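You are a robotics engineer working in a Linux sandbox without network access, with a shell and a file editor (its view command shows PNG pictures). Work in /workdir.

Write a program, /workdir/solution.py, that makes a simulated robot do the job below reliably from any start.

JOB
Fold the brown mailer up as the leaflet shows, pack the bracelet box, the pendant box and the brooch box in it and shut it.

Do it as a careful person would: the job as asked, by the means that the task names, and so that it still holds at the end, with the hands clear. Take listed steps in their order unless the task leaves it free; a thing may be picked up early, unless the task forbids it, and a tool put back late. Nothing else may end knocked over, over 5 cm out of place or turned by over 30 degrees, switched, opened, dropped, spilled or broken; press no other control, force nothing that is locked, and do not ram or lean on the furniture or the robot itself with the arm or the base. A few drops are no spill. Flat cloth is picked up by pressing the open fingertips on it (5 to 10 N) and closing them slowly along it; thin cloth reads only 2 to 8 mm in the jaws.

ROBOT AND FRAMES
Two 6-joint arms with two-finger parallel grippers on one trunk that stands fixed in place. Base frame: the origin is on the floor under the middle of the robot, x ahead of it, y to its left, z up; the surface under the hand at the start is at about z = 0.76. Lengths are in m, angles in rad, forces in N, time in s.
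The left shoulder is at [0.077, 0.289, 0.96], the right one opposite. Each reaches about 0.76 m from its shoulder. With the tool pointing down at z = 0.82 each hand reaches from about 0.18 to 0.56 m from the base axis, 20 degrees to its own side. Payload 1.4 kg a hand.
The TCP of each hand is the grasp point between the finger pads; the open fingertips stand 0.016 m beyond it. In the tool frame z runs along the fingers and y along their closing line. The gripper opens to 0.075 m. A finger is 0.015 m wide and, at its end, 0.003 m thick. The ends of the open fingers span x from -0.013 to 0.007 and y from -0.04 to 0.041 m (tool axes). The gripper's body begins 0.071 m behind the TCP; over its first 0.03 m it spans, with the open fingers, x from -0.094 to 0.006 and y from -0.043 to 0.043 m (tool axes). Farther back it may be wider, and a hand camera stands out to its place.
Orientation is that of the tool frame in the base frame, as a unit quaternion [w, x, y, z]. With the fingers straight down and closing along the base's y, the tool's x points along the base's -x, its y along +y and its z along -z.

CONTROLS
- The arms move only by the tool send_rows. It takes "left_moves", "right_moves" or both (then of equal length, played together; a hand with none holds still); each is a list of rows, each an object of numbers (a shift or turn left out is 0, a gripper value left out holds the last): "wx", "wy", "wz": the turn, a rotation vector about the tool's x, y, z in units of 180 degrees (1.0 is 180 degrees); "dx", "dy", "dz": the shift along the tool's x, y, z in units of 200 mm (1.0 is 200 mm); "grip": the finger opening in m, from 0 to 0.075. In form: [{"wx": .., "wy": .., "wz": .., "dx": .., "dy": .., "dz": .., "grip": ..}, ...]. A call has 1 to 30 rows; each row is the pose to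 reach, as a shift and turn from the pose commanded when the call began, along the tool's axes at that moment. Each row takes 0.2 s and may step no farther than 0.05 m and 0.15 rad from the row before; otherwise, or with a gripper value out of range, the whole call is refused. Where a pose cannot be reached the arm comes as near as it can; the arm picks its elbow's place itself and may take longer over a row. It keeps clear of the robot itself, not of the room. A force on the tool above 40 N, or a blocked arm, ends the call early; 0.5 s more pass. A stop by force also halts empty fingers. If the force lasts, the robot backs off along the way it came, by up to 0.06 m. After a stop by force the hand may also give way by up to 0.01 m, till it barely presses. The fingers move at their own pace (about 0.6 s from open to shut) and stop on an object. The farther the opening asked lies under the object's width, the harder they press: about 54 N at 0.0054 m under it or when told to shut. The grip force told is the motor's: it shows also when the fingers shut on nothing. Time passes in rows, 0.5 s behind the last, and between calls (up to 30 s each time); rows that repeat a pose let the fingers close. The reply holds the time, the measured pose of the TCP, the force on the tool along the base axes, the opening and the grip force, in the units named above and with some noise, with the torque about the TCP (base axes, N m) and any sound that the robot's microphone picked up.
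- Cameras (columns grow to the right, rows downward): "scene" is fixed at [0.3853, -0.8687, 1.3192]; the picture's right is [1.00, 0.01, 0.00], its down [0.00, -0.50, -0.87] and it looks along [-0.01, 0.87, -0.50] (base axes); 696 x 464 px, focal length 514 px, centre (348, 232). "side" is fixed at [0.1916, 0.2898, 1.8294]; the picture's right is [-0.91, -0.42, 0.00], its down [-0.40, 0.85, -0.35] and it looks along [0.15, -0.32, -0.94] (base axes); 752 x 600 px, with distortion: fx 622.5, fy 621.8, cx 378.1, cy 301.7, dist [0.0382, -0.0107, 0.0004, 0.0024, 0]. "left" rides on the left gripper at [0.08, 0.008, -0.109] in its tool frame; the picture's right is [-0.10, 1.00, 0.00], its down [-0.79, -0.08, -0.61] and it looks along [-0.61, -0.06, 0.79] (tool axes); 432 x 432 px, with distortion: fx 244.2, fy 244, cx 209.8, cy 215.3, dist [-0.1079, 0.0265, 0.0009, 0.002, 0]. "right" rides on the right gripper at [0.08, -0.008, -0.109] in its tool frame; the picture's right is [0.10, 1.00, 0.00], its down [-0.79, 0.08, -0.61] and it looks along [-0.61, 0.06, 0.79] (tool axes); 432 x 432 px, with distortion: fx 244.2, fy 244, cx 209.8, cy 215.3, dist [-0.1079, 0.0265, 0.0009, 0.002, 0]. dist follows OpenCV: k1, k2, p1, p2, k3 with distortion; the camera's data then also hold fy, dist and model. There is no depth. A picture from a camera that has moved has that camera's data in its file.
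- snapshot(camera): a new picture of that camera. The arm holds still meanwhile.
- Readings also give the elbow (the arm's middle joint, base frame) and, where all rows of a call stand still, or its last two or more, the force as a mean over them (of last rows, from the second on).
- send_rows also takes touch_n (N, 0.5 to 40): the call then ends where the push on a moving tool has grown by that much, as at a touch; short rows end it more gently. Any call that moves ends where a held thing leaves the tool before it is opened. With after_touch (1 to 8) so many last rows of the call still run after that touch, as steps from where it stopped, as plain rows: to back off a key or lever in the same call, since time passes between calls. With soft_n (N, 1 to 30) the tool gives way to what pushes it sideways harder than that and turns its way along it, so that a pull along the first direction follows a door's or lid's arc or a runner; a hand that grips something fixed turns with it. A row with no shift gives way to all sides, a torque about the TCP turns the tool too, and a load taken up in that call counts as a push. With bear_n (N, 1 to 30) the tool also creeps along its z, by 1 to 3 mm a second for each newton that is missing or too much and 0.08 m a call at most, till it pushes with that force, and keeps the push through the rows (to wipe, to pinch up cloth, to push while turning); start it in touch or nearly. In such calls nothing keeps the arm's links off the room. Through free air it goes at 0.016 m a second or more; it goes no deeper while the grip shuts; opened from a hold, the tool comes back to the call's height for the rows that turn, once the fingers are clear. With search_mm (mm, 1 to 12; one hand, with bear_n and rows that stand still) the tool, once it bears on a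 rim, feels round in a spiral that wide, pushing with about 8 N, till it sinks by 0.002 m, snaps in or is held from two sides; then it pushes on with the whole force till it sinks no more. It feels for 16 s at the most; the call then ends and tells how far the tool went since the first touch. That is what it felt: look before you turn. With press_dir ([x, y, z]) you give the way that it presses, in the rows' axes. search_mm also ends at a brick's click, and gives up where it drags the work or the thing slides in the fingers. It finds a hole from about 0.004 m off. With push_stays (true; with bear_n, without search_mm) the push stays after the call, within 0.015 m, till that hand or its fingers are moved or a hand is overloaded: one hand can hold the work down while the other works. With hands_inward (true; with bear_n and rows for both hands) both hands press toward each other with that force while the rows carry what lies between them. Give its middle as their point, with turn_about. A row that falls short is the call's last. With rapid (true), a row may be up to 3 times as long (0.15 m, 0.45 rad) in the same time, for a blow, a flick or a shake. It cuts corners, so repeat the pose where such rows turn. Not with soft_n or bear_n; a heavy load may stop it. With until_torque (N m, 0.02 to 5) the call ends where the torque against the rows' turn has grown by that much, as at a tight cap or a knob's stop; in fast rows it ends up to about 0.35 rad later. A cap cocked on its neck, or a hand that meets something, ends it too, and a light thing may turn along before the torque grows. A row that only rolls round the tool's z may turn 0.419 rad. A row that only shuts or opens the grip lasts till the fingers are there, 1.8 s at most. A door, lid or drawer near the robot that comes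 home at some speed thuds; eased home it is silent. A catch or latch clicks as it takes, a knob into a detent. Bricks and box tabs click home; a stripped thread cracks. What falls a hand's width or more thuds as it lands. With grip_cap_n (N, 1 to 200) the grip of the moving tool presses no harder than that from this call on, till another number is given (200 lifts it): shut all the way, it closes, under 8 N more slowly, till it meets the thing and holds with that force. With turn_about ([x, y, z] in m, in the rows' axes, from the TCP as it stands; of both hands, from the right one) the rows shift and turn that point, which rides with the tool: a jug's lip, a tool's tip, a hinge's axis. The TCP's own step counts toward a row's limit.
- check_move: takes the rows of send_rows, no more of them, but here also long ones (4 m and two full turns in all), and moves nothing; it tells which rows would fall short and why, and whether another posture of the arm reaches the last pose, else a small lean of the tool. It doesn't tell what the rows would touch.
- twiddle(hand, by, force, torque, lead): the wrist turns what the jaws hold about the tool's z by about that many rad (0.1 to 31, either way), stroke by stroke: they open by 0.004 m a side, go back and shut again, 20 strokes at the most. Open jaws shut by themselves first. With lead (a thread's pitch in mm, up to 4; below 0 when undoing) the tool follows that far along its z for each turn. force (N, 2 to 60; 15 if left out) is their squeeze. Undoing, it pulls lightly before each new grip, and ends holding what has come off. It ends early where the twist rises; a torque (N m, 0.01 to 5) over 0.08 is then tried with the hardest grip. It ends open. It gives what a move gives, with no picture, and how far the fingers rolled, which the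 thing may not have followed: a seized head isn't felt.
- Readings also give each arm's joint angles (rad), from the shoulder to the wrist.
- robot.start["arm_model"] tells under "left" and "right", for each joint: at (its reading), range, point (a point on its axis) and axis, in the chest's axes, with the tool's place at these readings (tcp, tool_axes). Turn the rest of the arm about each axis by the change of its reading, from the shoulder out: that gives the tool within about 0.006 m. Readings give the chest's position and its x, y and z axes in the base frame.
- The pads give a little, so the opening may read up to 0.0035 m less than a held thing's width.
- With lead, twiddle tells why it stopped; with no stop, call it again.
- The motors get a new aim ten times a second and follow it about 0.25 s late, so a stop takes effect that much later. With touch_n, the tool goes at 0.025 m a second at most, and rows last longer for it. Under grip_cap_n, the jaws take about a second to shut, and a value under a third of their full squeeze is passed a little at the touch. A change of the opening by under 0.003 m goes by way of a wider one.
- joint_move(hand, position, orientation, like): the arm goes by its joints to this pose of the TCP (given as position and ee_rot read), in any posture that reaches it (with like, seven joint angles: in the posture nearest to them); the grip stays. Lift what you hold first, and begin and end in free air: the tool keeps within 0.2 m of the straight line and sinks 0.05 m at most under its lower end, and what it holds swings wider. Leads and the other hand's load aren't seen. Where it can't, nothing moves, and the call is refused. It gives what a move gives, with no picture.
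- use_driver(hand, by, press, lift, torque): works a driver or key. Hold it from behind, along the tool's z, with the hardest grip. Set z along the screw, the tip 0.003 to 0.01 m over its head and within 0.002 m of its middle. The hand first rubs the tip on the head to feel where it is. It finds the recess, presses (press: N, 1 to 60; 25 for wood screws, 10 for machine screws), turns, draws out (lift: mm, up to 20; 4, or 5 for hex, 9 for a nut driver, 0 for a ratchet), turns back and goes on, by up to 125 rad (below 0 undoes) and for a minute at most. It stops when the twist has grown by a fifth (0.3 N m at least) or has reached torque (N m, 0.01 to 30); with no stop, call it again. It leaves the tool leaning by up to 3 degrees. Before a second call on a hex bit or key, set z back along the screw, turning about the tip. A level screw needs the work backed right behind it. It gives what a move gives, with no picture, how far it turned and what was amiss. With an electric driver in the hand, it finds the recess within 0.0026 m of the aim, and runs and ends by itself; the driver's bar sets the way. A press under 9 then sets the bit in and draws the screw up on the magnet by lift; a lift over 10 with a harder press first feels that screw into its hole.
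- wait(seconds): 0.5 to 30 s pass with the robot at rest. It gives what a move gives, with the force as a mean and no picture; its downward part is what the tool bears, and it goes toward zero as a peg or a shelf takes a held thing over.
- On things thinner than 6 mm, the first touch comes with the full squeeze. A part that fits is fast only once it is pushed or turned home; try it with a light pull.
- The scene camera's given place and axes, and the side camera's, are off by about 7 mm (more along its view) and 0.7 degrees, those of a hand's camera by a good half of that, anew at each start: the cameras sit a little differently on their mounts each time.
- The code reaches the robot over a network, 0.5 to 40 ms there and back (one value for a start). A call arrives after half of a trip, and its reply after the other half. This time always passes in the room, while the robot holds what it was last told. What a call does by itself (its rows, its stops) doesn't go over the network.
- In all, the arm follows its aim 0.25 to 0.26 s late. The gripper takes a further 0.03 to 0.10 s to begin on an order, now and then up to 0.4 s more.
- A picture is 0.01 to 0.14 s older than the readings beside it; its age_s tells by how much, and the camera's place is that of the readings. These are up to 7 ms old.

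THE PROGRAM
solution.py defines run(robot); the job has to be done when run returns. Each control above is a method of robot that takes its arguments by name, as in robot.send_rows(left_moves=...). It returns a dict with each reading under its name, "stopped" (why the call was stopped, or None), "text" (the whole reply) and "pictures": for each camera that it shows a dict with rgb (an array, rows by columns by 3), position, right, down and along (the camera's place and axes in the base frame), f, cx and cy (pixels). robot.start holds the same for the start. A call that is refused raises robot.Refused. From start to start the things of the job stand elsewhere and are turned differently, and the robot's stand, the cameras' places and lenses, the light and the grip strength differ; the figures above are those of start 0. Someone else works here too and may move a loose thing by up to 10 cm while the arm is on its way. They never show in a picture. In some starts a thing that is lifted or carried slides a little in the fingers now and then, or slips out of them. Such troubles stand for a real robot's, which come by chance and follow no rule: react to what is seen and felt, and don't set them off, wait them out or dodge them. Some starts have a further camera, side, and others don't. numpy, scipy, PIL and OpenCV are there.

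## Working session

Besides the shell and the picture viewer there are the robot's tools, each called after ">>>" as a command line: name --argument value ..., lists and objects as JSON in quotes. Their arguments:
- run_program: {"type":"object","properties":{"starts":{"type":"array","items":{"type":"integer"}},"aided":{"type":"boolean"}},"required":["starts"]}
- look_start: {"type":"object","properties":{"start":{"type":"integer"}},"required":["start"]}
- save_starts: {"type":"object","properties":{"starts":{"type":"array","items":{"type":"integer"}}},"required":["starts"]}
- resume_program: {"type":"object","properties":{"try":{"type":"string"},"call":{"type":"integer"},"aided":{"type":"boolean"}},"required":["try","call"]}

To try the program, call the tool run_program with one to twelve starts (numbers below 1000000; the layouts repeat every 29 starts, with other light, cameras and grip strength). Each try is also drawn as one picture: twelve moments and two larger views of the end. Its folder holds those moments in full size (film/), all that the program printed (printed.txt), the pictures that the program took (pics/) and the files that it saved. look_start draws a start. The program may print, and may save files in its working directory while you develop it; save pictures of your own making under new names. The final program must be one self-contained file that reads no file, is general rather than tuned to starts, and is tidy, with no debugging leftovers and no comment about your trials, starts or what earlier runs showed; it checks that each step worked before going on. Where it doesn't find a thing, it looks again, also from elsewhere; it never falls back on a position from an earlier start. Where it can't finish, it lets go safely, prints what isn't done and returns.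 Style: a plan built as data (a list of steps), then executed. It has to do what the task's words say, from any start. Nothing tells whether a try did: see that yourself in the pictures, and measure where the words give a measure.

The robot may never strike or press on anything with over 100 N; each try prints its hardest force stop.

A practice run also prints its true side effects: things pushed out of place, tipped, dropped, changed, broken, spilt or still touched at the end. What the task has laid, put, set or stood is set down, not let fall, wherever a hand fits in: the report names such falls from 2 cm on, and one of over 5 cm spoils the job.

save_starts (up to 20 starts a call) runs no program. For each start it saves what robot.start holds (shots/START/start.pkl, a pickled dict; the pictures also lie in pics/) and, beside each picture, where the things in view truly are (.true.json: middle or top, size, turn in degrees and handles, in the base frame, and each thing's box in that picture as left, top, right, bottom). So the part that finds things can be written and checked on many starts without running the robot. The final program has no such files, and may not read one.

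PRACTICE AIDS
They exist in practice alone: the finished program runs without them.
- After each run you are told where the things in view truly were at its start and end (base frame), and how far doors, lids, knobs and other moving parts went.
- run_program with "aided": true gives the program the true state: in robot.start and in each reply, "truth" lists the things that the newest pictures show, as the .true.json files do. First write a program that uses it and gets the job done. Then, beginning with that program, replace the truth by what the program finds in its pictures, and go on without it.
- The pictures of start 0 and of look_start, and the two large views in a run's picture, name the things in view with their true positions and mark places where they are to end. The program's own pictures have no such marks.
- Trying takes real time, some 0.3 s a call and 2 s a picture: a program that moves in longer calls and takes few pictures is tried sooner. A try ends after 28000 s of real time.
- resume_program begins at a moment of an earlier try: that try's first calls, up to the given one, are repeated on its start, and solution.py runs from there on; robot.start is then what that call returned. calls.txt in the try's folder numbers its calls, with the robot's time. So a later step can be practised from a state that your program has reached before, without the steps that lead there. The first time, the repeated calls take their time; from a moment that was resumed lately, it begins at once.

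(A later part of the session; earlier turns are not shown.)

>>> run_program --starts '[320,321,322,323,324,325,327,330,332,333,336,338]' --aided true

```text
start 320: the program ran to its end; ended at 1001 s after 528 calls; force stops 0; side effects: none; picture: runs/086_start320/film.png
truly, at the start (base frame, m): brown mailer middle [0.326, 0.099, 0.761], turned -75.0 degrees; bracelet box middle [0.277, -0.234, 0.769], turned -69.0 degrees; brown mailer inside top [0.329, 0.1, 0.763], turned -75.0 degrees; pendant box middle [0.542, -0.219, 0.769], turned 166.0 degrees; brooch box middle [0.622, -0.07, 0.769], turned -65.0 degrees; brown mailer right inner wall middle [0.384, -0.114, 0.761], turned to 0.0 degrees (shut 90.0, open 0.0); brown mailer front wall middle [0.227, 0.072, 0.761], turned to 0.0 degrees (shut 90.0, open 0.0); brown mailer right front ear middle [0.264, -0.058, 0.761], turned to -0.0 degrees (shut 90.0, open 0.0); brown mailer right wall top middle [0.374, -0.077, 0.761], turned to 0.0 degrees (shut 90.0, open 0.0); brown mailer back wall middle [0.424, 0.126, 0.761], turned to -0.0 degrees (shut 90.0, open 0.0); brown mailer right outer wall middle [0.364, -0.04, 0.761], turned to 0.0 degrees (shut 90.0, open 0.0); brown mailer left outer wall middle [0.287, 0.238, 0.761], turned to 0.0 degrees (shut 90.0, open 0.0); brown mailer left front ear middle [0.192, 0.202, 0.761], turned to -0.0 degrees (shut 90.0, open 0.0); brown mailer left back ear middle [0.387, 0.256, 0.761], turned to 0.0 degrees (shut 90.0, open 0.0); brown mailer left wall top middle [0.277, 0.275, 0.761], turned to 0.0 degrees (shut 90.0, open 0.0); brown mailer right back ear middle [0.459, -0.004, 0.761], turned to 0.0 degrees (shut 90.0, open 0.0)
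truly, at the end (base frame, m): brown mailer middle [0.414, 0.131, 0.761], turned -89.0 degrees; bracelet box middle [0.448, 0.127, 0.772], turned 93.0 degrees; pendant box middle [0.387, 0.165, 0.772], turned -88.0 degrees; brooch box middle [0.392, 0.083, 0.772], turned 91.0 degrees; brown mailer left wall top middle [0.411, 0.236, 0.833], turned to 86.1 degrees (shut 90.0, open 0.0); brown mailer right wall top middle [0.416, 0.026, 0.833], turned to 88.3 degrees (shut 90.0, open 0.0); brown mailer left front ear middle [0.373, 0.235, 0.797], turned to 89.6 degrees (shut 90.0, open 0.0); brown mailer left lid wing middle [0.412, 0.225, 0.804], turned to 96.5 degrees (shut 90.0, open 0.0); brown mailer right front ear middle [0.378, 0.025, 0.797], turned to 89.6 degrees (shut 90.0, open 0.0); brown mailer left outer wall middle [0.411, 0.239, 0.797], turned to 89.6 degrees (shut 90.0, open 0.0); brown mailer left inner wall middle [0.411, 0.232, 0.798], turned to 93.4 degrees (shut 90.0, open 0.0); brown mailer right lid wing middle [0.416, 0.037, 0.804], turned to 96.4 degrees (shut 90.0, open 0.0); brown mailer right outer wall middle [0.416, 0.022, 0.797], turned to 89.6 degrees (shut 90.0, open 0.0); brown mailer right inner wall middle [0.416, 0.03, 0.798], turned to 91.1 degrees (shut 90.0, open 0.0); brown mailer left back ear middle [0.447, 0.237, 0.795], turned to 89.6 degrees (shut 90.0, open 0.0); brown mailer right back ear middle [0.452, 0.027, 0.795], turned to 89.6 degrees (shut 90.0, open 0.0)
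truly, parts that move: brown mailer right inner wall turns from 90 (shut) to 0 (open) degrees: 0 at the start, -1.1 to 110.6 on the way, 91.1 at the end; brown mailer front wall turns from 90 (shut) to 0 (open) degrees: 0 at the start, 0 to 156.7 on the way, 86.6 at the end; brown mailer right front ear turns from 90 (shut) to 0 (open) degrees: -0 at the start, -63.7 to 153.8 on the way, 89.6 at the end; brown mailer right wall top turns from 90 (shut) to 0 (open) degrees: 0 at the start, 0 to 98.2 on the way, 88.3 at the end; brown mailer back wall turns from 90 (shut) to 0 (open) degrees: -0 at the start, -0 to 161.2 on the way, 91.1 at the end; brown mailer right outer wall turns from 90 (shut) to 0 (open) degrees: 0 at the start, -0.1 to 90.4 on the way, 89.6 at the end; brown mailer left outer wall turns from 90 (shut) to 0 (open) degrees: 0 at the start, -0.1 to 90.4 on the way, 89.6 at the end; brown mailer left front ear turns from 90 (shut) to 0 (open) degrees: -0 at the start, -57.7 to 154.4 on the way, 89.6 at the end

start 321: the program ran to its end; ended at 1097 s after 562 calls; force stops 0; side effects: none; picture: runs/086_start321/film.png
truly, at the start (base frame, m): brown mailer middle [0.461, 0.121, 0.761], turned -61.0 degrees; bracelet box middle [0.416, -0.166, 0.769], turned -141.0 degrees; brown mailer inside top [0.465, 0.123, 0.763], turned -61.0 degrees; pendant box middle [0.664, -0.203, 0.769], turned -51.0 degrees; brooch box middle [0.714, -0.074, 0.769], turned 179.0 degrees; brown mailer left front ear middle [0.308, 0.19, 0.761], turned to -0.0 degrees (shut 90.0, open 0.0); brown mailer front wall middle [0.372, 0.071, 0.761], turned to 0.0 degrees (shut 90.0, open 0.0); brown mailer left outer wall middle [0.392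, 0.247, 0.761], turned to 0.0 degrees (shut 90.0, open 0.0); brown mailer left wall top middle [0.373, 0.281, 0.761], turned to 0.0 degrees (shut 90.0, open 0.0); brown mailer right front ear middle [0.438, -0.046, 0.761], turned to -0.0 degrees (shut 90.0, open 0.0); brown mailer left inner wall middle [0.354, 0.314, 0.761], turned to 0.0 degrees (shut 90.0, open 0.0); brown mailer left back ear middle [0.484, 0.288, 0.761], turned to 0.0 degrees (shut 90.0, open 0.0); brown mailer back wall middle [0.551, 0.17, 0.761], turned to -0.0 degrees (shut 90.0, open 0.0); brown mailer right outer wall middle [0.531, -0.005, 0.761], turned to 0.0 degrees (shut 90.0, open 0.0); brown mailer right wall top middle [0.55, -0.039, 0.761], turned to 0.0 degrees (shut 90.0, open 0.0); brown mailer right inner wall middle [0.568, -0.073, 0.761], turned to 0.0 degrees (shut 90.0, open 0.0)
truly, at the end (base frame, m): brown mailer middle [0.43, 0.129, 0.761], turned -88.0 degrees; bracelet box middle [0.472, 0.128, 0.772], turned -87.0 degrees; brown mailer inside top [0.434, 0.129, 0.763], turned -88.0 degrees; pendant box middle [0.408, 0.156, 0.772], turned 91.0 degrees; brooch box middle [0.406, 0.071, 0.772], turned 2.0 degrees; brown mailer left wall top middle [0.426, 0.234, 0.833], turned to 90.3 degrees (shut 90.0, open 0.0); brown mailer right wall top middle [0.434, 0.024, 0.833], turned to 89.5 degrees (shut 90.0, open 0.0); brown mailer left front ear middle [0.387, 0.232, 0.797], turned to 89.6 degrees (shut 90.0, open 0.0); brown mailer left lid wing middle [0.427, 0.222, 0.804], turned to 97.2 degrees (shut 90.0, open 0.0); brown mailer left outer wall middle [0.426, 0.237, 0.797], turned to 89.6 degrees (shut 90.0, open 0.0); brown mailer left inner wall middle [0.426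, 0.23, 0.797], turned to 89.2 degrees (shut 90.0, open 0.0); brown mailer right front ear middle [0.396, 0.022, 0.797], turned to 89.6 degrees (shut 90.0, open 0.0); brown mailer right lid wing middle [0.434, 0.035, 0.804], turned to 96.0 degrees (shut 90.0, open 0.0); brown mailer right outer wall middle [0.434, 0.02, 0.797], turned to 89.6 degrees (shut 90.0, open 0.0); brown mailer left back ear middle [0.462, 0.235, 0.795], turned to 89.6 degrees (shut 90.0, open 0.0); brown mailer right inner wall middle [0.434, 0.027, 0.798], turned to 89.9 degrees (shut 90.0, open 0.0)
truly, parts that move: brown mailer left front ear turns from 90 (shut) to 0 (open) degrees: -0 at the start, -74.9 to 167.7 on the way, 89.6 at the end; brown mailer front wall turns from 90 (shut) to 0 (open) degrees: 0 at the start, 0 to 160.3 on the way, 86.5 at the end; brown mailer left outer wall turns from 90 (shut) to 0 (open) degrees: 0 at the start, -0.1 to 90.5 on the way, 89.6 at the end; brown mailer left wall top turns from 90 (shut) to 0 (open) degrees: 0 at the start, 0 to 99.6 on the way, 90.3 at the end; brown mailer right front ear turns from 90 (shut) to 0 (open) degrees: -0 at the start, -74.9 to 157.3 on the way, 89.6 at the end; brown mailer left inner wall turns from 90 (shut) to 0 (open) degrees: 0 at the start, -0.2 to 110.7 on the way, 89.2 at the end; brown mailer left back ear turns from 90 (shut) to 0 (open) degrees: 0 at the start, -78.2 to 157.3 on the way, 89.6 at the end; brown mailer back wall turns from 90 (shut) to 0 (open) degrees: -0 at the start, -0 to 161.3 on the way, 91.1 at the end

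start 322: the program ran to its end; ended at 1076 s after 568 calls; force stops 0; side effects: none; picture: runs/086_start322/film.png
truly, at the start (base frame, m): brown mailer middle [0.369, 0.126, 0.761], turned -90.0 degrees; bracelet box middle [0.253, -0.237, 0.769], turned 164.0 degrees; brown mailer inside top [0.373, 0.126, 0.763], turned -90.0 degrees; pendant box middle [0.504, -0.268, 0.769], turned 0.0 degrees; brooch box middle [0.415, -0.192, 0.769], turned 176.0 degrees; brown mailer right front ear middle [0.268, -0.009, 0.761], turned to -0.0 degrees (shut 90.0, open 0.0); brown mailer front wall middle [0.267, 0.127, 0.761], turned to 0.0 degrees (shut 90.0, open 0.0); brown mailer right outer wall middle [0.368, -0.018, 0.761], turned to 0.0 degrees (shut 90.0, open 0.0); brown mailer right inner wall middle [0.368, -0.095, 0.761], turned to 0.0 degrees (shut 90.0, open 0.0); brown mailer right wall top middle [0.368, -0.057, 0.761], turned to 0.0 degrees (shut 90.0, open 0.0); brown mailer right back ear middle [0.469, -0.009, 0.761], turned to 0.0 degrees (shut 90.0, open 0.0); brown mailer left front ear middle [0.268, 0.262, 0.761], turned to -0.0 degrees (shut 90.0, open 0.0); brown mailer back wall middle [0.471, 0.126, 0.761], turned to -0.0 degrees (shut 90.0, open 0.0); brown mailer left outer wall middle [0.369, 0.27, 0.761], turned to 0.0 degrees (shut 90.0, open 0.0); glue gun trigger middle [0.451, -0.494, 0.813], turned to -0.0 degrees (shut 0.0, open 20.0); brown mailer left wall top middle [0.369, 0.309, 0.761], turned to 0.0 degrees (shut 90.0, open 0.0)
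truly, at the end (base frame, m): brown mailer middle [0.419, 0.131, 0.761], turned -88.0 degrees; bracelet box middle [0.461, 0.131, 0.772], turned -87.0 degrees; brown mailer inside top [0.423, 0.131, 0.763], turned -88.0 degrees; pendant box middle [0.395, 0.158, 0.772], turned 93.0 degrees; brooch box middle [0.4, 0.083, 0.772], turned -87.0 degrees; brown mailer left wall top middle [0.415, 0.236, 0.833], turned to 90.0 degrees (shut 90.0, open 0.0); brown mailer right wall top middle [0.423, 0.025, 0.833], turned to 87.8 degrees (shut 90.0, open 0.0); brown mailer left front ear middle [0.376, 0.234, 0.797], turned to 89.6 degrees (shut 90.0, open 0.0); brown mailer left lid wing middle [0.415, 0.224, 0.804], turned to 96.9 degrees (shut 90.0, open 0.0); brown mailer left outer wall middle [0.414, 0.239, 0.797], turned to 89.6 degrees (shut 90.0, open 0.0); brown mailer left inner wall middle [0.415, 0.232, 0.797], turned to 89.4 degrees (shut 90.0, open 0.0); brown mailer right front ear middle [0.384, 0.024, 0.797], turned to 89.6 degrees (shut 90.0, open 0.0); brown mailer right lid wing middle [0.422, 0.037, 0.804], turned to 96.8 degrees (shut 90.0, open 0.0); brown mailer right outer wall middle [0.423, 0.022, 0.797], turned to 89.6 degrees (shut 90.0, open 0.0); brown mailer right inner wall middle [0.422, 0.029, 0.798], turned to 91.6 degrees (shut 90.0, open 0.0); brown mailer left back ear middle [0.45, 0.237, 0.795], turned to 89.6 degrees (shut 90.0, open 0.0)
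truly, parts that move: brown mailer right front ear turns from 90 (shut) to 0 (open) degrees: -0 at the start, -64.6 to 155.3 on the way, 89.6 at the end; brown mailer front wall turns from 90 (shut) to 0 (open) degrees: 0 at the start, 0 to 157 on the way, 86.9 at the end; brown mailer right outer wall turns from 90 (shut) to 0 (open) degrees: 0 at the start, -0.1 to 90.4 on the way, 89.6 at the end; brown mailer right inner wall turns from 90 (shut) to 0 (open) degrees: 0 at the start, -0.4 to 100.1 on the way, 91.6 at the end; brown mailer right wall top turns from 90 (shut) to 0 (open) degrees: 0 at the start, 0 to 99.6 on the way, 87.8 at the end; brown mailer right back ear turns from 90 (shut) to 0 (open) degrees: 0 at the start, -77.4 to 157.8 on the way, 89.6 at the end; brown mailer left front ear turns from 90 (shut) to 0 (open) degrees: -0 at the start, -59.2 to 156.7 on the way, 89.6 at the end; brown mailer back wall turns from 90 (shut) to 0 (open) degrees: -0 at the start, -0 to 161.1 on the way, 91.1 at the end

start 323: the program ran to its end; ended at 1143 s after 603 calls; force stops 0; side effects: none; picture: runs/086_start323/film.png
truly, at the start (base frame, m): brown mailer middle [0.279, 0.186, 0.761], turned -91.0 degrees; bracelet box middle [0.299, -0.135, 0.769], turned 169.0 degrees; brown mailer inside top [0.283, 0.186, 0.763], turned -91.0 degrees; pendant box middle [0.472, -0.121, 0.769], turned 177.0 degrees; brooch box middle [0.317, -0.227, 0.769], turned -91.0 degrees; brown mailer right inner wall middle [0.277, -0.036, 0.761], turned to 0.0 degrees (shut 90.0, open 0.0); brown mailer back wall middle [0.381, 0.185, 0.761], turned to -0.0 degrees (shut 90.0, open 0.0); brown mailer right outer wall middle [0.278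, 0.042, 0.761], turned to 0.0 degrees (shut 90.0, open 0.0); brown mailer right back ear middle [0.378, 0.05, 0.761], turned to 0.0 degrees (shut 90.0, open 0.0); brown mailer right wall top middle [0.277, 0.003, 0.761], turned to 0.0 degrees (shut 90.0, open 0.0); brown mailer front wall middle [0.177, 0.187, 0.761], turned to 0.0 degrees (shut 90.0, open 0.0); brown mailer right front ear middle [0.177, 0.052, 0.761], turned to -0.0 degrees (shut 90.0, open 0.0); brown mailer lid middle [0.481, 0.184, 0.761], turned to -0.0 degrees (shut 90.0, open 0.0); brown mailer right lid wing middle [0.481, 0.06, 0.761], turned to 0.0 degrees (shut 90.0, open 0.0); brown mailer left outer wall middle [0.28, 0.33, 0.761], turned to 0.0 degrees (shut 90.0, open 0.0); brown mailer left back ear middle [0.381, 0.32, 0.761], turned to 0.0 degrees (shut 90.0, open 0.0)
truly, at the end (base frame, m): brown mailer middle [0.406, 0.126, 0.761], turned -88.0 degrees; bracelet box middle [0.449, 0.125, 0.772], turned -88.0 degrees; pendant box middle [0.381, 0.159, 0.772], turned -87.0 degrees; brooch box middle [0.388, 0.077, 0.772], turned -87.0 degrees; brown mailer right wall top middle [0.409, 0.021, 0.833], turned to 87.4 degrees (shut 90.0, open 0.0); brown mailer left wall top middle [0.402, 0.231, 0.833], turned to 87.5 degrees (shut 90.0, open 0.0); brown mailer right front ear middle [0.371, 0.02, 0.797], turned to 89.6 degrees (shut 90.0, open 0.0); brown mailer left front ear middle [0.364, 0.23, 0.797], turned to 89.6 degrees (shut 90.0, open 0.0); brown mailer right lid wing middle [0.409, 0.031, 0.803], turned to 94.7 degrees (shut 90.0, open 0.0); brown mailer left lid wing middle [0.403, 0.22, 0.804], turned to 96.6 degrees (shut 90.0, open 0.0); brown mailer right outer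 wall middle [0.409, 0.018, 0.797], turned to 89.6 degrees (shut 90.0, open 0.0); brown mailer left outer wall middle [0.402, 0.235, 0.797], turned to 89.6 degrees (shut 90.0, open 0.0); brown mailer right inner wall middle [0.409, 0.025, 0.798], turned to 92.0 degrees (shut 90.0, open 0.0); brown mailer left inner wall middle [0.402, 0.227, 0.798], turned to 91.9 degrees (shut 90.0, open 0.0); brown mailer left back ear middle [0.438, 0.232, 0.795], turned to 89.6 degrees (shut 90.0, open 0.0); brown mailer right back ear middle [0.445, 0.022, 0.795], turned to 89.6 degrees (shut 90.0, open 0.0)
truly, parts that move: brown mailer right inner wall turns from 90 (shut) to 0 (open) degrees: 0 at the start, -1.5 to 110.1 on the way, 92 at the end; brown mailer back wall turns from 90 (shut) to 0 (open) degrees: -0 at the start, -0 to 161.2 on the way, 91.1 at the end; brown mailer right outer wall turns from 90 (shut) to 0 (open) degrees: 0 at the start, -0.1 to 90.3 on the way, 89.6 at the end; brown mailer right back ear turns from 90 (shut) to 0 (open) degrees: 0 at the start, -77.7 to 153.2 on the way, 89.6 at the end; brown mailer right wall top turns from 90 (shut) to 0 (open) degrees: 0 at the start, -0.4 to 99.1 on the way, 87.4 at the end; brown mailer front wall turns from 90 (shut) to 0 (open) degrees: 0 at the start, 0 to 159.6 on the way, 87.1 at the end; brown mailer right front ear turns from 90 (shut) to 0 (open) degrees: -0 at the start, -72.9 to 150.6 on the way, 89.6 at the end; brown mailer lid turns from 90 (shut) to 0 (open) degrees: -0 at the start, -65.3 to 91 on the way, 91 at the end

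start 324: the program ran to its end; ended at 1120 s after 594 calls; force stops 0; side effects: none; picture: runs/086_start324/film.png
truly, at the start (base frame, m): brown mailer middle [0.383, 0.129, 0.761], turned -98.0 degrees; bracelet box middle [0.332, -0.202, 0.769], turned 156.0 degrees; brown mailer inside top [0.387, 0.128, 0.763], turned -98.0 degrees; pendant box middle [0.534, -0.173, 0.769], turned -10.0 degrees; brooch box middle [0.64, -0.115, 0.769], turned -15.0 degrees; brown mailer right front ear middle [0.264, 0.009, 0.761], turned to -0.0 degrees (shut 90.0, open 0.0); brown mailer front wall middle [0.282, 0.143, 0.761], turned to 0.0 degrees (shut 90.0, open 0.0); brown mailer right outer wall middle [0.363, -0.014, 0.761], turned to 0.0 degrees (shut 90.0, open 0.0); brown mailer right wall top middle [0.357, -0.052, 0.761], turned to 0.0 degrees (shut 90.0, open 0.0); earbud case lid middle [0.385, -0.629, 0.788], turned to -0.0 degrees (shut 0.0, open 105.0); phone middle [0.368, -0.623, 0.765], turned -144.0 degrees; brown mailer right inner wall middle [0.352, -0.09, 0.761], turned to 0.0 degrees (shut 90.0, open 0.0); earbud case middle [0.385, -0.63, 0.776], turned -105.0 degrees; brown mailer left front ear middle [0.302, 0.277, 0.761], turned to -0.0 degrees (shut 90.0, open 0.0); glue gun trigger middle [0.501, -0.444, 0.813], turned to -0.0 degrees (shut 0.0, open 20.0); glue gun power key middle [0.512, -0.472, 0.826], slid to -0.0 (shut 0.0, open 0.002)
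truly, at the end (base frame, m): brown mailer middle [0.414, 0.122, 0.761], turned -88.0 degrees; bracelet box middle [0.451, 0.123, 0.772], turned -88.0 degrees; brown mailer inside top [0.418, 0.122, 0.763], turned -88.0 degrees; pendant box middle [0.389, 0.152, 0.772], turned 91.0 degrees; brooch box middle [0.389, 0.073, 0.772], turned 92.0 degrees; brown mailer left wall top middle [0.409, 0.227, 0.833], turned to 90.0 degrees (shut 90.0, open 0.0); brown mailer right wall top middle [0.418, 0.017, 0.833], turned to 85.3 degrees (shut 90.0, open 0.0); brown mailer left front ear middle [0.37, 0.226, 0.798], turned to 89.6 degrees (shut 90.0, open 0.0); brown mailer right front ear middle [0.379, 0.015, 0.798], turned to 89.6 degrees (shut 90.0, open 0.0); brown mailer left lid wing middle [0.41, 0.217, 0.804], turned to 94.5 degrees (shut 90.0, open 0.0); brown mailer left outer wall middle [0.409, 0.231, 0.797], turned to 89.6 degrees (shut 90.0, open 0.0); brown mailer right lid wing middle [0.418, 0.027, 0.804], turned to 94.8 degrees (shut 90.0, open 0.0); brown mailer left inner wall middle [0.41, 0.223, 0.797], turned to 89.4 degrees (shut 90.0, open 0.0); brown mailer right outer wall middle [0.418, 0.014, 0.797], turned to 89.6 degrees (shut 90.0, open 0.0); brown mailer right inner wall middle [0.418, 0.021, 0.798], turned to 94.1 degrees (shut 90.0, open 0.0); brown mailer left back ear middle [0.445, 0.229, 0.795], turned to 89.6 degrees (shut 90.0, open 0.0)
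truly, parts that move: brown mailer right front ear turns from 90 (shut) to 0 (open) degrees: -0 at the start, -65.7 to 154.6 on the way, 89.6 at the end; brown mailer front wall turns from 90 (shut) to 0 (open) degrees: 0 at the start, 0 to 157.4 on the way, 85.8 at the end; brown mailer right outer wall turns from 90 (shut) to 0 (open) degrees: 0 at the start, -0.1 to 90.4 on the way, 89.6 at the end; brown mailer right wall top turns from 90 (shut) to 0 (open) degrees: 0 at the start, 0 to 99.9 on the way, 85.3 at the end; earbud case lid turns from 0 (shut) to 105 (open) degrees: -0 at the start, -0 to -0 on the way, -0 at the end; brown mailer right inner wall turns from 90 (shut) to 0 (open) degrees: 0 at the start, -1.5 to 102.9 on the way, 94.1 at the end; brown mailer left front ear turns from 90 (shut) to 0 (open) degrees: -0 at the start, -59.2 to 157.8 on the way, 89.6 at the end; glue gun trigger turns from 0 (shut) to 20 (open) degrees: -0 at the start, -0 to -0 on the way, -0 at the end

start 325: the program ran to its end; ended at 1029 s after 549 calls; force stops 1, the hardest at 40 N; side effects: none; picture: runs/086_start325/film.png
truly, at the start (base frame, m): brown mailer middle [0.375, 0.072, 0.761], turned -73.0 degrees; bracelet box middle [0.347, -0.279, 0.769], turned -66.0 degrees; brown mailer inside top [0.379, 0.073, 0.763], turned -73.0 degrees; pendant box middle [0.569, -0.27, 0.769], turned -27.0 degrees; brooch box middle [0.655, -0.147, 0.769], turned 137.0 degrees; brown mailer front wall middle [0.277, 0.043, 0.761], turned to 0.0 degrees (shut 90.0, open 0.0); brown mailer right front ear middle [0.317, -0.086, 0.761], turned to -0.0 degrees (shut 90.0, open 0.0); brown mailer left front ear middle [0.24, 0.172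, 0.761], turned to -0.0 degrees (shut 90.0, open 0.0); brown mailer right wall top middle [0.427, -0.103, 0.761], turned to 0.0 degrees (shut 90.0, open 0.0); brown mailer right inner wall middle [0.438, -0.14, 0.761], turned to 0.0 degrees (shut 90.0, open 0.0); brown mailer right outer wall middle [0.416, -0.066, 0.761], turned to 0.0 degrees (shut 90.0, open 0.0); brown mailer left outer wall middle [0.333, 0.21, 0.761], turned to 0.0 degrees (shut 90.0, open 0.0); brown mailer left wall top middle [0.322, 0.247, 0.761], turned to 0.0 degrees (shut 90.0, open 0.0); brown mailer left inner wall middle [0.311, 0.284, 0.761], turned to 0.0 degrees (shut 90.0, open 0.0); brown mailer back wall middle [0.473, 0.101, 0.761], turned to -0.0 degrees (shut 90.0, open 0.0); brown mailer left back ear middle [0.433, 0.23, 0.761], turned to 0.0 degrees (shut 90.0, open 0.0)
truly, at the end (base frame, m): brown mailer middle [0.42, 0.121, 0.761], turned -90.0 degrees; bracelet box middle [0.464, 0.118, 0.772], turned 90.0 degrees; brown mailer inside top [0.424, 0.121, 0.763], turned -90.0 degrees; pendant box middle [0.397, 0.152, 0.772], turned 91.0 degrees; brooch box middle [0.737, -0.111, 0.769], turned 136.0 degrees; brown mailer right lid wing middle [0.511, -0.003, 0.895], turned to -1.0 degrees (shut 90.0, open 0.0); brown mailer left lid wing middle [0.509, 0.244, 0.896], turned to 4.0 degrees (shut 90.0, open 0.0); brown mailer right wall top middle [0.42, 0.015, 0.832], turned to 93.5 degrees (shut 90.0, open 0.0); brown mailer left wall top middle [0.42, 0.226, 0.833], turned to 89.5 degrees (shut 90.0, open 0.0); brown mailer right front ear middle [0.382, 0.016, 0.797], turned to 89.6 degrees (shut 90.0, open 0.0); brown mailer right outer wall middle [0.42, 0.012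, 0.797], turned to 89.6 degrees (shut 90.0, open 0.0); brown mailer left front ear middle [0.382, 0.226, 0.797], turned to 89.6 degrees (shut 90.0, open 0.0); brown mailer right inner wall middle [0.42, 0.019, 0.797], turned to 85.9 degrees (shut 90.0, open 0.0); brown mailer left outer wall middle [0.42, 0.229, 0.797], turned to 89.6 degrees (shut 90.0, open 0.0); brown mailer left inner wall middle [0.42, 0.222, 0.798], turned to 89.9 degrees (shut 90.0, open 0.0); brown mailer tuck flap middle [0.54, 0.121, 0.986], turned to -0.0 degrees (shut 90.0, open 0.0)
truly, parts that move: brown mailer front wall turns from 90 (shut) to 0 (open) degrees: 0 at the start, 0 to 156.6 on the way, 88.1 at the end; brown mailer right front ear turns from 90 (shut) to 0 (open) degrees: -0 at the start, -63.4 to 153.5 on the way, 89.6 at the end; brown mailer left front ear turns from 90 (shut) to 0 (open) degrees: -0 at the start, -57.6 to 153.4 on the way, 89.6 at the end; brown mailer right wall top turns from 90 (shut) to 0 (open) degrees: 0 at the start, 0 to 99.5 on the way, 93.5 at the end; brown mailer right inner wall turns from 90 (shut) to 0 (open) degrees: 0 at the start, -1.5 to 109.5 on the way, 85.9 at the end; brown mailer right outer wall turns from 90 (shut) to 0 (open) degrees: 0 at the start, -0.1 to 90.3 on the way, 89.6 at the end; brown mailer left outer wall turns from 90 (shut) to 0 (open) degrees: 0 at the start, -0.1 to 90.3 on the way, 89.6 at the end; brown mailer left wall top turns from 90 (shut) to 0 (open) degrees: 0 at the start, 0 to 99.3 on the way, 89.5 at the end

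start 327: the program ran to its end; ended at 1068 s after 571 calls; force stops 0; side effects: none; picture: runs/086_start327/film.png
truly, at the start (base frame, m): brown mailer middle [0.359, 0.173, 0.761], turned -84.0 degrees; bracelet box middle [0.369, -0.268, 0.769], turned -116.0 degrees; brown mailer inside top [0.363, 0.173, 0.763], turned -84.0 degrees; pendant box middle [0.484, -0.264, 0.769], turned -85.0 degrees; brooch box middle [0.666, -0.13, 0.769], turned -105.0 degrees; brown mailer right inner wall middle [0.382, -0.047, 0.761], turned to 0.0 degrees (shut 90.0, open 0.0); brown mailer right wall top middle [0.378, -0.009, 0.761], turned to 0.0 degrees (shut 90.0, open 0.0); brown mailer right front ear middle [0.273, 0.028, 0.761], turned to -0.0 degrees (shut 90.0, open 0.0); brown mailer front wall middle [0.258, 0.162, 0.761], turned to 0.0 degrees (shut 90.0, open 0.0); brown mailer right outer wall middle [0.374, 0.029, 0.761], turned to 0.0 degrees (shut 90.0, open 0.0); brown mailer right back ear middle [0.473, 0.049, 0.761], turned to 0.0 degrees (shut 90.0, open 0.0); brown mailer left front ear middle [0.245, 0.296, 0.761], turned to -0.0 degrees (shut 90.0, open 0.0); brown mailer back wall middle [0.461, 0.183, 0.761], turned to -0.0 degrees (shut 90.0, open 0.0); brown mailer left outer wall middle [0.344, 0.316, 0.761], turned to 0.0 degrees (shut 90.0, open 0.0); brown mailer left wall top middle [0.34, 0.354, 0.761], turned to 0.0 degrees (shut 90.0, open 0.0); brown mailer left back ear middle [0.445, 0.317, 0.761], turned to 0.0 degrees (shut 90.0, open 0.0)
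truly, at the end (base frame, m): brown mailer middle [0.41, 0.123, 0.761], turned -88.0 degrees; bracelet box middle [0.452, 0.121, 0.772], turned -89.0 degrees; brown mailer inside top [0.414, 0.123, 0.763], turned -88.0 degrees; pendant box middle [0.391, 0.151, 0.772], turned 91.0 degrees; brooch box middle [0.387, 0.064, 0.772], turned 1.0 degrees; brown mailer left wall top middle [0.406, 0.228, 0.833], turned to 85.9 degrees (shut 90.0, open 0.0); brown mailer right wall top middle [0.413, 0.018, 0.832], turned to 93.1 degrees (shut 90.0, open 0.0); brown mailer left front ear middle [0.368, 0.227, 0.797], turned to 89.6 degrees (shut 90.0, open 0.0); brown mailer left lid wing middle [0.407, 0.217, 0.804], turned to 96.4 degrees (shut 90.0, open 0.0); brown mailer left outer wall middle [0.406, 0.231, 0.797], turned to 89.6 degrees (shut 90.0, open 0.0); brown mailer left inner wall middle [0.406, 0.224, 0.798], turned to 93.5 degrees (shut 90.0, open 0.0); brown mailer right front ear middle [0.375, 0.017, 0.797], turned to 89.6 degrees (shut 90.0, open 0.0); brown mailer right lid wing middle [0.413, 0.028, 0.804], turned to 94.8 degrees (shut 90.0, open 0.0); brown mailer right outer wall middle [0.414, 0.015, 0.797], turned to 89.6 degrees (shut 90.0, open 0.0); brown mailer right inner wall middle [0.413, 0.022, 0.797], turned to 86.4 degrees (shut 90.0, open 0.0); brown mailer left back ear middle [0.442, 0.229, 0.795], turned to 89.6 degrees (shut 90.0, open 0.0)
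truly, parts that move: brown mailer right inner wall turns from 90 (shut) to 0 (open) degrees: 0 at the start, -1.1 to 100.9 on the way, 86.4 at the end; brown mailer right wall top turns from 90 (shut) to 0 (open) degrees: 0 at the start, 0 to 99.9 on the way, 93.1 at the end; brown mailer right front ear turns from 90 (shut) to 0 (open) degrees: -0 at the start, -65.3 to 157 on the way, 89.6 at the end; brown mailer front wall turns from 90 (shut) to 0 (open) degrees: 0 at the start, 0 to 157.2 on the way, 86.7 at the end; brown mailer right outer wall turns from 90 (shut) to 0 (open) degrees: 0 at the start, 0 to 90.3 on the way, 89.6 at the end; brown mailer right back ear turns from 90 (shut) to 0 (open) degrees: 0 at the start, -77.9 to 155.5 on the way, 89.6 at the end; brown mailer left front ear turns from 90 (shut) to 0 (open) degrees: -0 at the start, -59.4 to 153.3 on the way, 89.6 at the end; brown mailer back wall turns from 90 (shut) to 0 (open) degrees: -0 at the start, -0 to 161.2 on the way, 91.1 at the end

start 330: the program ran to its end; ended at 1008 s after 531 calls; force stops 0; side effects: none; picture: runs/086_start330/film.png
truly, at the start (base frame, m): brown mailer middle [0.388, 0.13, 0.761], turned -93.0 degrees; bracelet box middle [0.313, -0.217, 0.769], turned -14.0 degrees; brown mailer inside top [0.392, 0.13, 0.763], turned -93.0 degrees; pendant box middle [0.56, -0.208, 0.769], turned 164.0 degrees; brooch box middle [0.514, -0.111, 0.769], turned 17.0 degrees; brown mailer front wall middle [0.287, 0.135, 0.761], turned to 0.0 degrees (shut 90.0, open 0.0); brown mailer right inner wall middle [0.378, -0.091, 0.761], turned to 0.0 degrees (shut 90.0, open 0.0); brown mailer left front ear middle [0.294, 0.27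, 0.761], turned to -0.0 degrees (shut 90.0, open 0.0); brown mailer right front ear middle [0.281, 0.0, 0.761], turned to -0.0 degrees (shut 90.0, open 0.0); brown mailer right wall top middle [0.38, -0.052, 0.761], turned to 0.0 degrees (shut 90.0, open 0.0); brown mailer left outer wall middle [0.395, 0.274, 0.761], turned to 0.0 degrees (shut 90.0, open 0.0); brown mailer right outer wall middle [0.381, -0.014, 0.761], turned to 0.0 degrees (shut 90.0, open 0.0); brown mailer back wall middle [0.49, 0.125, 0.761], turned to -0.0 degrees (shut 90.0, open 0.0); brown mailer left wall top middle [0.397, 0.313, 0.761], turned to 0.0 degrees (shut 90.0, open 0.0); brown mailer left back ear middle [0.495, 0.26, 0.761], turned to 0.0 degrees (shut 90.0, open 0.0); brown mailer left inner wall middle [0.399, 0.351, 0.761], turned to 0.0 degrees (shut 90.0, open 0.0)
truly, at the end (base frame, m): brown mailer middle [0.416, 0.125, 0.761], turned -88.0 degrees; bracelet box middle [0.459, 0.127, 0.772], turned 93.0 degrees; pendant box middle [0.392, 0.156, 0.772], turned -87.0 degrees; brooch box middle [0.395, 0.08, 0.772], turned -177.0 degrees; brown mailer left wall top middle [0.413, 0.231, 0.833], turned to 90.2 degrees (shut 90.0, open 0.0); brown mailer right wall top middle [0.42, 0.02, 0.832], turned to 93.7 degrees (shut 90.0, open 0.0); brown mailer left front ear middle [0.375, 0.229, 0.797], turned to 89.6 degrees (shut 90.0, open 0.0); brown mailer left lid wing middle [0.413, 0.22, 0.804], turned to 95.4 degrees (shut 90.0, open 0.0); brown mailer left outer wall middle [0.413, 0.234, 0.797], turned to 89.6 degrees (shut 90.0, open 0.0); brown mailer right front ear middle [0.382, 0.019, 0.797], turned to 89.6 degrees (shut 90.0, open 0.0); brown mailer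 left inner wall middle [0.413, 0.227, 0.797], turned to 89.2 degrees (shut 90.0, open 0.0); brown mailer right lid wing middle [0.419, 0.031, 0.804], turned to 96.0 degrees (shut 90.0, open 0.0); brown mailer right outer wall middle [0.42, 0.017, 0.797], turned to 89.6 degrees (shut 90.0, open 0.0); brown mailer right inner wall middle [0.419, 0.024, 0.797], turned to 85.7 degrees (shut 90.0, open 0.0); brown mailer left back ear middle [0.449, 0.232, 0.795], turned to 89.6 degrees (shut 90.0, open 0.0); brown mailer right back ear middle [0.455, 0.022, 0.795], turned to 89.6 degrees (shut 90.0, open 0.0)
truly, parts that move: brown mailer front wall turns from 90 (shut) to 0 (open) degrees: 0 at the start, 0 to 156.9 on the way, 87.2 at the end; brown mailer right inner wall turns from 90 (shut) to 0 (open) degrees: 0 at the start, -0.2 to 103.4 on the way, 85.7 at the end; brown mailer left front ear turns from 90 (shut) to 0 (open) degrees: -0 at the start, -58.3 to 159.2 on the way, 89.6 at the end; brown mailer right front ear turns from 90 (shut) to 0 (open) degrees: -0 at the start, -64.2 to 152.2 on the way, 89.6 at the end; brown mailer right wall top turns from 90 (shut) to 0 (open) degrees: 0 at the start, 0 to 99.8 on the way, 93.7 at the end; brown mailer left outer wall turns from 90 (shut) to 0 (open) degrees: 0 at the start, -0.1 to 90.4 on the way, 89.6 at the end; brown mailer right outer wall turns from 90 (shut) to 0 (open) degrees: 0 at the start, -0.1 to 90.3 on the way, 89.6 at the end; brown mailer back wall turns from 90 (shut) to 0 (open) degrees: -0 at the start, -0.1 to 161.2 on the way, 91.1 at the end

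start 332: the program ran to its end; ended at 1041 s after 550 calls; force stops 0; side effects: none; picture: runs/086_start332/film.png
truly, at the start (base frame, m): brown mailer middle [0.358, 0.175, 0.761], turned -82.0 degrees; bracelet box middle [0.376, -0.179, 0.769], turned -116.0 degrees; brown mailer inside top [0.362, 0.176, 0.763], turned -82.0 degrees; pendant box middle [0.534, -0.211, 0.769], turned -164.0 degrees; brooch box middle [0.612, -0.078, 0.769], turned -154.0 degrees; brown mailer front wall middle [0.257, 0.161, 0.761], turned to 0.0 degrees (shut 90.0, open 0.0); brown mailer right inner wall middle [0.389, -0.044, 0.761], turned to 0.0 degrees (shut 90.0, open 0.0); brown mailer right wall top middle [0.384, -0.006, 0.761], turned to 0.0 degrees (shut 90.0, open 0.0); brown mailer right front ear middle [0.277, 0.027, 0.761], turned to -0.0 degrees (shut 90.0, open 0.0); brown mailer right outer wall middle [0.378, 0.033, 0.761], turned to 0.0 degrees (shut 90.0, open 0.0); brown mailer back wall middle [0.459, 0.19, 0.761], turned to -0.0 degrees (shut 90.0, open 0.0); brown mailer left front ear middle [0.239, 0.294, 0.761], turned to -0.0 degrees (shut 90.0, open 0.0); brown mailer left outer wall middle [0.337, 0.318, 0.761], turned to 0.0 degrees (shut 90.0, open 0.0); brown mailer right back ear middle [0.477, 0.056, 0.761], turned to 0.0 degrees (shut 90.0, open 0.0); brown mailer left wall top middle [0.331, 0.356, 0.761], turned to 0.0 degrees (shut 90.0, open 0.0); brown mailer left back ear middle [0.438, 0.323, 0.761], turned to 0.0 degrees (shut 90.0, open 0.0)
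truly, at the end (base frame, m): brown mailer middle [0.412, 0.13, 0.761], turned -88.0 degrees; bracelet box middle [0.451, 0.128, 0.772], turned -88.0 degrees; brown mailer inside top [0.416, 0.13, 0.763], turned -88.0 degrees; pendant box middle [0.382, 0.166, 0.772], turned -90.0 degrees; brooch box middle [0.383, 0.086, 0.772], turned -90.0 degrees; brown mailer left wall top middle [0.408, 0.235, 0.833], turned to 85.0 degrees (shut 90.0, open 0.0); brown mailer right wall top middle [0.415, 0.025, 0.833], turned to 87.3 degrees (shut 90.0, open 0.0); brown mailer left front ear middle [0.369, 0.234, 0.798], turned to 89.6 degrees (shut 90.0, open 0.0); brown mailer left lid wing middle [0.409, 0.224, 0.804], turned to 96.4 degrees (shut 90.0, open 0.0); brown mailer left outer wall middle [0.408, 0.239, 0.797], turned to 89.6 degrees (shut 90.0, open 0.0); brown mailer right front ear middle [0.376, 0.024, 0.798], turned to 89.6 degrees (shut 90.0, open 0.0); brown mailer left inner wall middle [0.408, 0.231, 0.798], turned to 94.4 degrees (shut 90.0, open 0.0); brown mailer right lid wing middle [0.415, 0.036, 0.804], turned to 95.6 degrees (shut 90.0, open 0.0); brown mailer right outer wall middle [0.415, 0.022, 0.797], turned to 89.6 degrees (shut 90.0, open 0.0); brown mailer right inner wall middle [0.415, 0.029, 0.798], turned to 92.1 degrees (shut 90.0, open 0.0); brown mailer left back ear middle [0.444, 0.236, 0.795], turned to 89.6 degrees (shut 90.0, open 0.0)
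truly, parts that move: brown mailer front wall turns from 90 (shut) to 0 (open) degrees: 0 at the start, 0 to 156.6 on the way, 86.3 at the end; brown mailer right inner wall turns from 90 (shut) to 0 (open) degrees: 0 at the start, -1.5 to 109.8 on the way, 92.1 at the end; brown mailer right wall top turns from 90 (shut) to 0 (open) degrees: 0 at the start, 0 to 97.8 on the way, 87.3 at the end; brown mailer right front ear turns from 90 (shut) to 0 (open) degrees: -0 at the start, -63.4 to 156 on the way, 89.6 at the end; brown mailer right outer wall turns from 90 (shut) to 0 (open) degrees: 0 at the start, -0.1 to 90.3 on the way, 89.6 at the end; brown mailer back wall turns from 90 (shut) to 0 (open) degrees: -0 at the start, -0.1 to 161.2 on the way, 91.1 at the end; brown mailer left front ear turns from 90 (shut) to 0 (open) degrees: -0 at the start, -58 to 150.4 on the way, 89.6 at the end; brown mailer left outer wall turns from 90 (shut) to 0 (open) degrees: 0 at the start, -0.1 to 90.4 on the way, 89.6 at the end

start 333: the program ran to its end; ended at 1099 s after 581 calls; force stops 0; side effects: none; picture: runs/086_start333/film.png
truly, at the start (base frame, m): brown mailer middle [0.409, 0.1, 0.761], turned -107.0 degrees; bracelet box middle [0.433, -0.267, 0.769], turned -108.0 degrees; brown mailer inside top [0.413, 0.098, 0.763], turned -107.0 degrees; pendant box middle [0.613, -0.197, 0.769], turned 84.0 degrees; brooch box middle [0.736, -0.108, 0.769], turned 119.0 degrees; brown mailer right front ear middle [0.273, -0.001, 0.761], turned to -0.0 degrees (shut 90.0, open 0.0); brown mailer front wall middle [0.311, 0.129, 0.761], turned to 0.0 degrees (shut 90.0, open 0.0); brown mailer right outer wall middle [0.367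, -0.038, 0.761], turned to 0.0 degrees (shut 90.0, open 0.0); brown mailer right wall top middle [0.356, -0.075, 0.761], turned to 0.0 degrees (shut 90.0, open 0.0); brown mailer right inner wall middle [0.345, -0.112, 0.761], turned to 0.0 degrees (shut 90.0, open 0.0); brown mailer left front ear middle [0.351, 0.258, 0.761], turned to -0.0 degrees (shut 90.0, open 0.0); brown mailer right back ear middle [0.466, -0.059, 0.761], turned to 0.0 degrees (shut 90.0, open 0.0); brown mailer back wall middle [0.507, 0.07, 0.761], turned to -0.0 degrees (shut 90.0, open 0.0); brown mailer left outer wall middle [0.45, 0.237, 0.761], turned to 0.0 degrees (shut 90.0, open 0.0); brown mailer left wall top middle [0.462, 0.275, 0.761], turned to 0.0 degrees (shut 90.0, open 0.0); phone middle [0.468, -0.673, 0.765], turned -144.0 degrees
truly, at the end (base frame, m): brown mailer middle [0.416, 0.122, 0.761], turned -89.0 degrees; bracelet box middle [0.456, 0.121, 0.772], turned -86.0 degrees; brown mailer inside top [0.42, 0.123, 0.763], turned -89.0 degrees; pendant box middle [0.387, 0.152, 0.772], turned 89.0 degrees; brooch box middle [0.392, 0.074, 0.772], turned -89.0 degrees; brown mailer left wall top middle [0.413, 0.228, 0.832], turned to 90.5 degrees (shut 90.0, open 0.0); brown mailer right wall top middle [0.418, 0.017, 0.833], turned to 90.3 degrees (shut 90.0, open 0.0); brown mailer left front ear middle [0.375, 0.227, 0.797], turned to 89.6 degrees (shut 90.0, open 0.0); brown mailer left lid wing middle [0.414, 0.216, 0.804], turned to 96.8 degrees (shut 90.0, open 0.0); brown mailer left outer wall middle [0.413, 0.231, 0.797], turned to 89.6 degrees (shut 90.0, open 0.0); brown mailer left inner wall middle [0.414, 0.224, 0.797], turned to 89.0 degrees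 (shut 90.0, open 0.0); brown mailer right front ear middle [0.38, 0.017, 0.797], turned to 89.6 degrees (shut 90.0, open 0.0); brown mailer right lid wing middle [0.418, 0.028, 0.804], turned to 96.4 degrees (shut 90.0, open 0.0); brown mailer right outer wall middle [0.418, 0.014, 0.797], turned to 89.6 degrees (shut 90.0, open 0.0); brown mailer right inner wall middle [0.418, 0.021, 0.797], turned to 89.1 degrees (shut 90.0, open 0.0); brown mailer left back ear middle [0.449, 0.228, 0.795], turned to 89.6 degrees (shut 90.0, open 0.0)
truly, parts that move: brown mailer right front ear turns from 90 (shut) to 0 (open) degrees: -0 at the start, -75.7 to 156 on the way, 89.6 at the end; brown mailer front wall turns from 90 (shut) to 0 (open) degrees: 0 at the start, 0 to 160.5 on the way, 87 at the end; brown mailer right outer wall turns from 90 (shut) to 0 (open) degrees: 0 at the start, -0.1 to 90.3 on the way, 89.6 at the end; brown mailer right wall top turns from 90 (shut) to 0 (open) degrees: 0 at the start, 0 to 100.2 on the way, 90.3 at the end; brown mailer right inner wall turns from 90 (shut) to 0 (open) degrees: 0 at the start, -1.5 to 109.7 on the way, 89.1 at the end; brown mailer left front ear turns from 90 (shut) to 0 (open) degrees: -0 at the start, -75.7 to 158.2 on the way, 89.6 at the end; brown mailer right back ear turns from 90 (shut) to 0 (open) degrees: 0 at the start, -76.3 to 151.3 on the way, 89.6 at the end; brown mailer back wall turns from 90 (shut) to 0 (open) degrees: -0 at the start, -0 to 160.7 on the way, 91 at the end

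start 336: the program ran to its end; ended at 1000 s after 525 calls; force stops 0; side effects: none; picture: runs/086_start336/film.png
truly, at the start (base frame, m): brown mailer middle [0.423, 0.232, 0.761], turned -102.0 degrees; bracelet box middle [0.359, -0.227, 0.769], turned -11.0 degrees; brown mailer inside top [0.427, 0.231, 0.763], turned -102.0 degrees; pendant box middle [0.516, -0.091, 0.769], turned 2.0 degrees; brooch box middle [0.612, -0.141, 0.769], turned 0.0 degrees; brown mailer front wall middle [0.323, 0.253, 0.761], turned to 0.0 degrees (shut 90.0, open 0.0); brown mailer right front ear middle [0.297, 0.12, 0.761], turned to -0.0 degrees (shut 90.0, open 0.0); brown mailer right outer wall middle [0.394, 0.091, 0.761], turned to 0.0 degrees (shut 90.0, open 0.0); brown mailer right wall top middle [0.386, 0.053, 0.761], turned to 0.0 degrees (shut 90.0, open 0.0); brown mailer left front ear middle [0.352, 0.385, 0.761], turned to -0.0 degrees (shut 90.0, open 0.0); earbud case lid middle [0.435, -0.579, 0.788], turned to -0.0 degrees (shut 0.0, open 105.0); brown mailer back wall middle [0.523, 0.212, 0.761], turned to -0.0 degrees (shut 90.0, open 0.0); phone middle [0.418, -0.573, 0.765], turned -144.0 degrees; brown mailer right inner wall middle [0.379, 0.016, 0.761], turned to 0.0 degrees (shut 90.0, open 0.0); earbud case middle [0.436, -0.58, 0.776], turned -105.0 degrees; brown mailer right back ear middle [0.495, 0.08, 0.761], turned to 0.0 degrees (shut 90.0, open 0.0)
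truly, at the end (base frame, m): brown mailer middle [0.412, 0.133, 0.761], turned -90.0 degrees; bracelet box middle [0.455, 0.128, 0.772], turned 90.0 degrees; pendant box middle [0.391, 0.166, 0.772], turned 91.0 degrees; brooch box middle [0.392, 0.089, 0.772], turned 89.0 degrees; brown mailer left wall top middle [0.412, 0.238, 0.833], turned to 86.9 degrees (shut 90.0, open 0.0); brown mailer right wall top middle [0.412, 0.027, 0.833], turned to 88.8 degrees (shut 90.0, open 0.0); brown mailer left front ear middle [0.374, 0.238, 0.797], turned to 89.6 degrees (shut 90.0, open 0.0); brown mailer left lid wing middle [0.412, 0.227, 0.804], turned to 95.2 degrees (shut 90.0, open 0.0); brown mailer left outer wall middle [0.412, 0.241, 0.797], turned to 89.6 degrees (shut 90.0, open 0.0); brown mailer left inner wall middle [0.412, 0.234, 0.798], turned to 92.6 degrees (shut 90.0, open 0.0); brown mailer right front ear middle [0.374, 0.028, 0.797], turned to 89.6 degrees (shut 90.0, open 0.0); brown mailer right lid wing middle [0.412, 0.039, 0.804], turned to 96.8 degrees (shut 90.0, open 0.0); brown mailer right outer wall middle [0.412, 0.024, 0.797], turned to 89.6 degrees (shut 90.0, open 0.0); brown mailer right inner wall middle [0.412, 0.031, 0.798], turned to 90.6 degrees (shut 90.0, open 0.0); brown mailer lid middle [0.412, 0.133, 0.83], turned to 91.0 degrees (shut 90.0, open 0.0); brown mailer left back ear middle [0.448, 0.238, 0.795], turned to 89.6 degrees (shut 90.0, open 0.0)
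truly, parts that move: brown mailer front wall turns from 90 (shut) to 0 (open) degrees: 0 at the start, 0 to 156.8 on the way, 87.8 at the end; brown mailer right front ear turns from 90 (shut) to 0 (open) degrees: -0 at the start, -63.9 to 153.2 on the way, 89.6 at the end; brown mailer right outer wall turns from 90 (shut) to 0 (open) degrees: 0 at the start, 0 to 90.3 on the way, 89.6 at the end; brown mailer right wall top turns from 90 (shut) to 0 (open) degrees: 0 at the start, -0.3 to 98.5 on the way, 88.8 at the end; brown mailer left front ear turns from 90 (shut) to 0 (open) degrees: -0 at the start, -58.5 to 152.9 on the way, 89.6 at the end; earbud case lid turns from 0 (shut) to 105 (open) degrees: -0 at the start, -0 to -0 on the way, -0 at the end; brown mailer back wall turns from 90 (shut) to 0 (open) degrees: -0 at the start, -0 to 161.1 on the way, 91.1 at the end; brown mailer right inner wall turns from 90 (shut) to 0 (open) degrees: 0 at the start, -1.5 to 106.2 on the way, 90.6 at the end

start 338: the program ran to its end; ended at 1049 s after 555 calls; force stops 0; side effects: none; picture: runs/086_start338/film.png
truly, at the start (base frame, m): brown mailer middle [0.436, 0.08, 0.761], turned -111.0 degrees; bracelet box middle [0.301, -0.331, 0.769], turned -58.0 degrees; brown mailer inside top [0.44, 0.078, 0.763], turned -111.0 degrees; pendant box middle [0.608, -0.258, 0.769], turned 40.0 degrees; brooch box middle [0.478, -0.177, 0.769], turned -15.0 degrees; brown mailer right front ear middle [0.294, -0.01, 0.761], turned to -0.0 degrees (shut 90.0, open 0.0); brown mailer front wall middle [0.341, 0.116, 0.761], turned to 0.0 degrees (shut 90.0, open 0.0); brown mailer right outer wall middle [0.384, -0.054, 0.761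], turned to 0.0 degrees (shut 90.0, open 0.0); brown mailer right wall top middle [0.37, -0.091, 0.761], turned to 0.0 degrees (shut 90.0, open 0.0); brown mailer right inner wall middle [0.357, -0.126, 0.761], turned to 0.0 degrees (shut 90.0, open 0.0); brown mailer left front ear middle [0.391, 0.242, 0.761], turned to -0.0 degrees (shut 90.0, open 0.0); brown mailer right back ear middle [0.482, -0.082, 0.761], turned to 0.0 degrees (shut 90.0, open 0.0); brown mailer back wall middle [0.531, 0.043, 0.761], turned to -0.0 degrees (shut 90.0, open 0.0); brown mailer left outer wall middle [0.488, 0.214, 0.761], turned to 0.0 degrees (shut 90.0, open 0.0); brown mailer left wall top middle [0.502, 0.251, 0.761], turned to 0.0 degrees (shut 90.0, open 0.0); brown mailer left back ear middle [0.579, 0.17, 0.761], turned to 0.0 degrees (shut 90.0, open 0.0)
truly, at the end (base frame, m): brown mailer middle [0.416, 0.126, 0.761], turned -87.0 degrees; bracelet box middle [0.457, 0.124, 0.772], turned 93.0 degrees; brown mailer inside top [0.42, 0.126, 0.763], turned -87.0 degrees; pendant box middle [0.39, 0.154, 0.772], turned 93.0 degrees; brooch box middle [0.392, 0.067, 0.772], turned 92.0 degrees; brown mailer left wall top middle [0.411, 0.231, 0.833], turned to 86.0 degrees (shut 90.0, open 0.0); brown mailer right wall top middle [0.42, 0.021, 0.833], turned to 85.3 degrees (shut 90.0, open 0.0); brown mailer left front ear middle [0.373, 0.229, 0.797], turned to 89.6 degrees (shut 90.0, open 0.0); brown mailer left lid wing middle [0.412, 0.22, 0.804], turned to 95.8 degrees (shut 90.0, open 0.0); brown mailer left outer wall middle [0.411, 0.234, 0.797], turned to 89.6 degrees (shut 90.0, open 0.0); brown mailer left inner wall middle [0.411, 0.227, 0.798],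 turned to 93.4 degrees (shut 90.0, open 0.0); brown mailer right front ear middle [0.382, 0.019, 0.797], turned to 89.6 degrees (shut 90.0, open 0.0); brown mailer right lid wing middle [0.42, 0.032, 0.804], turned to 95.9 degrees (shut 90.0, open 0.0); brown mailer right outer wall middle [0.421, 0.017, 0.797], turned to 89.6 degrees (shut 90.0, open 0.0); brown mailer right inner wall middle [0.42, 0.024, 0.798], turned to 94.1 degrees (shut 90.0, open 0.0); brown mailer left back ear middle [0.447, 0.232, 0.795], turned to 89.6 degrees (shut 90.0, open 0.0)
truly, parts that move: brown mailer right front ear turns from 90 (shut) to 0 (open) degrees: -0 at the start, -64.6 to 154.1 on the way, 89.6 at the end; brown mailer front wall turns from 90 (shut) to 0 (open) degrees: 0 at the start, 0 to 157 on the way, 86.5 at the end; brown mailer right outer wall turns from 90 (shut) to 0 (open) degrees: 0 at the start, -0.1 to 90.3 on the way, 89.6 at the end; brown mailer right wall top turns from 90 (shut) to 0 (open) degrees: 0 at the start, 0 to 98.2 on the way, 85.3 at the end; brown mailer right inner wall turns from 90 (shut) to 0 (open) degrees: 0 at the start, -0.4 to 111.1 on the way, 94.1 at the end; brown mailer left front ear turns from 90 (shut) to 0 (open) degrees: -0 at the start, -58.8 to 154.8 on the way, 89.6 at the end; brown mailer right back ear turns from 90 (shut) to 0 (open) degrees: 0 at the start, -78.5 to 153.7 on the way, 89.6 at the end; brown mailer back wall turns from 90 (shut) to 0 (open) degrees: -0 at the start, -0.1 to 161.4 on the way, 91.1 at the end
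```

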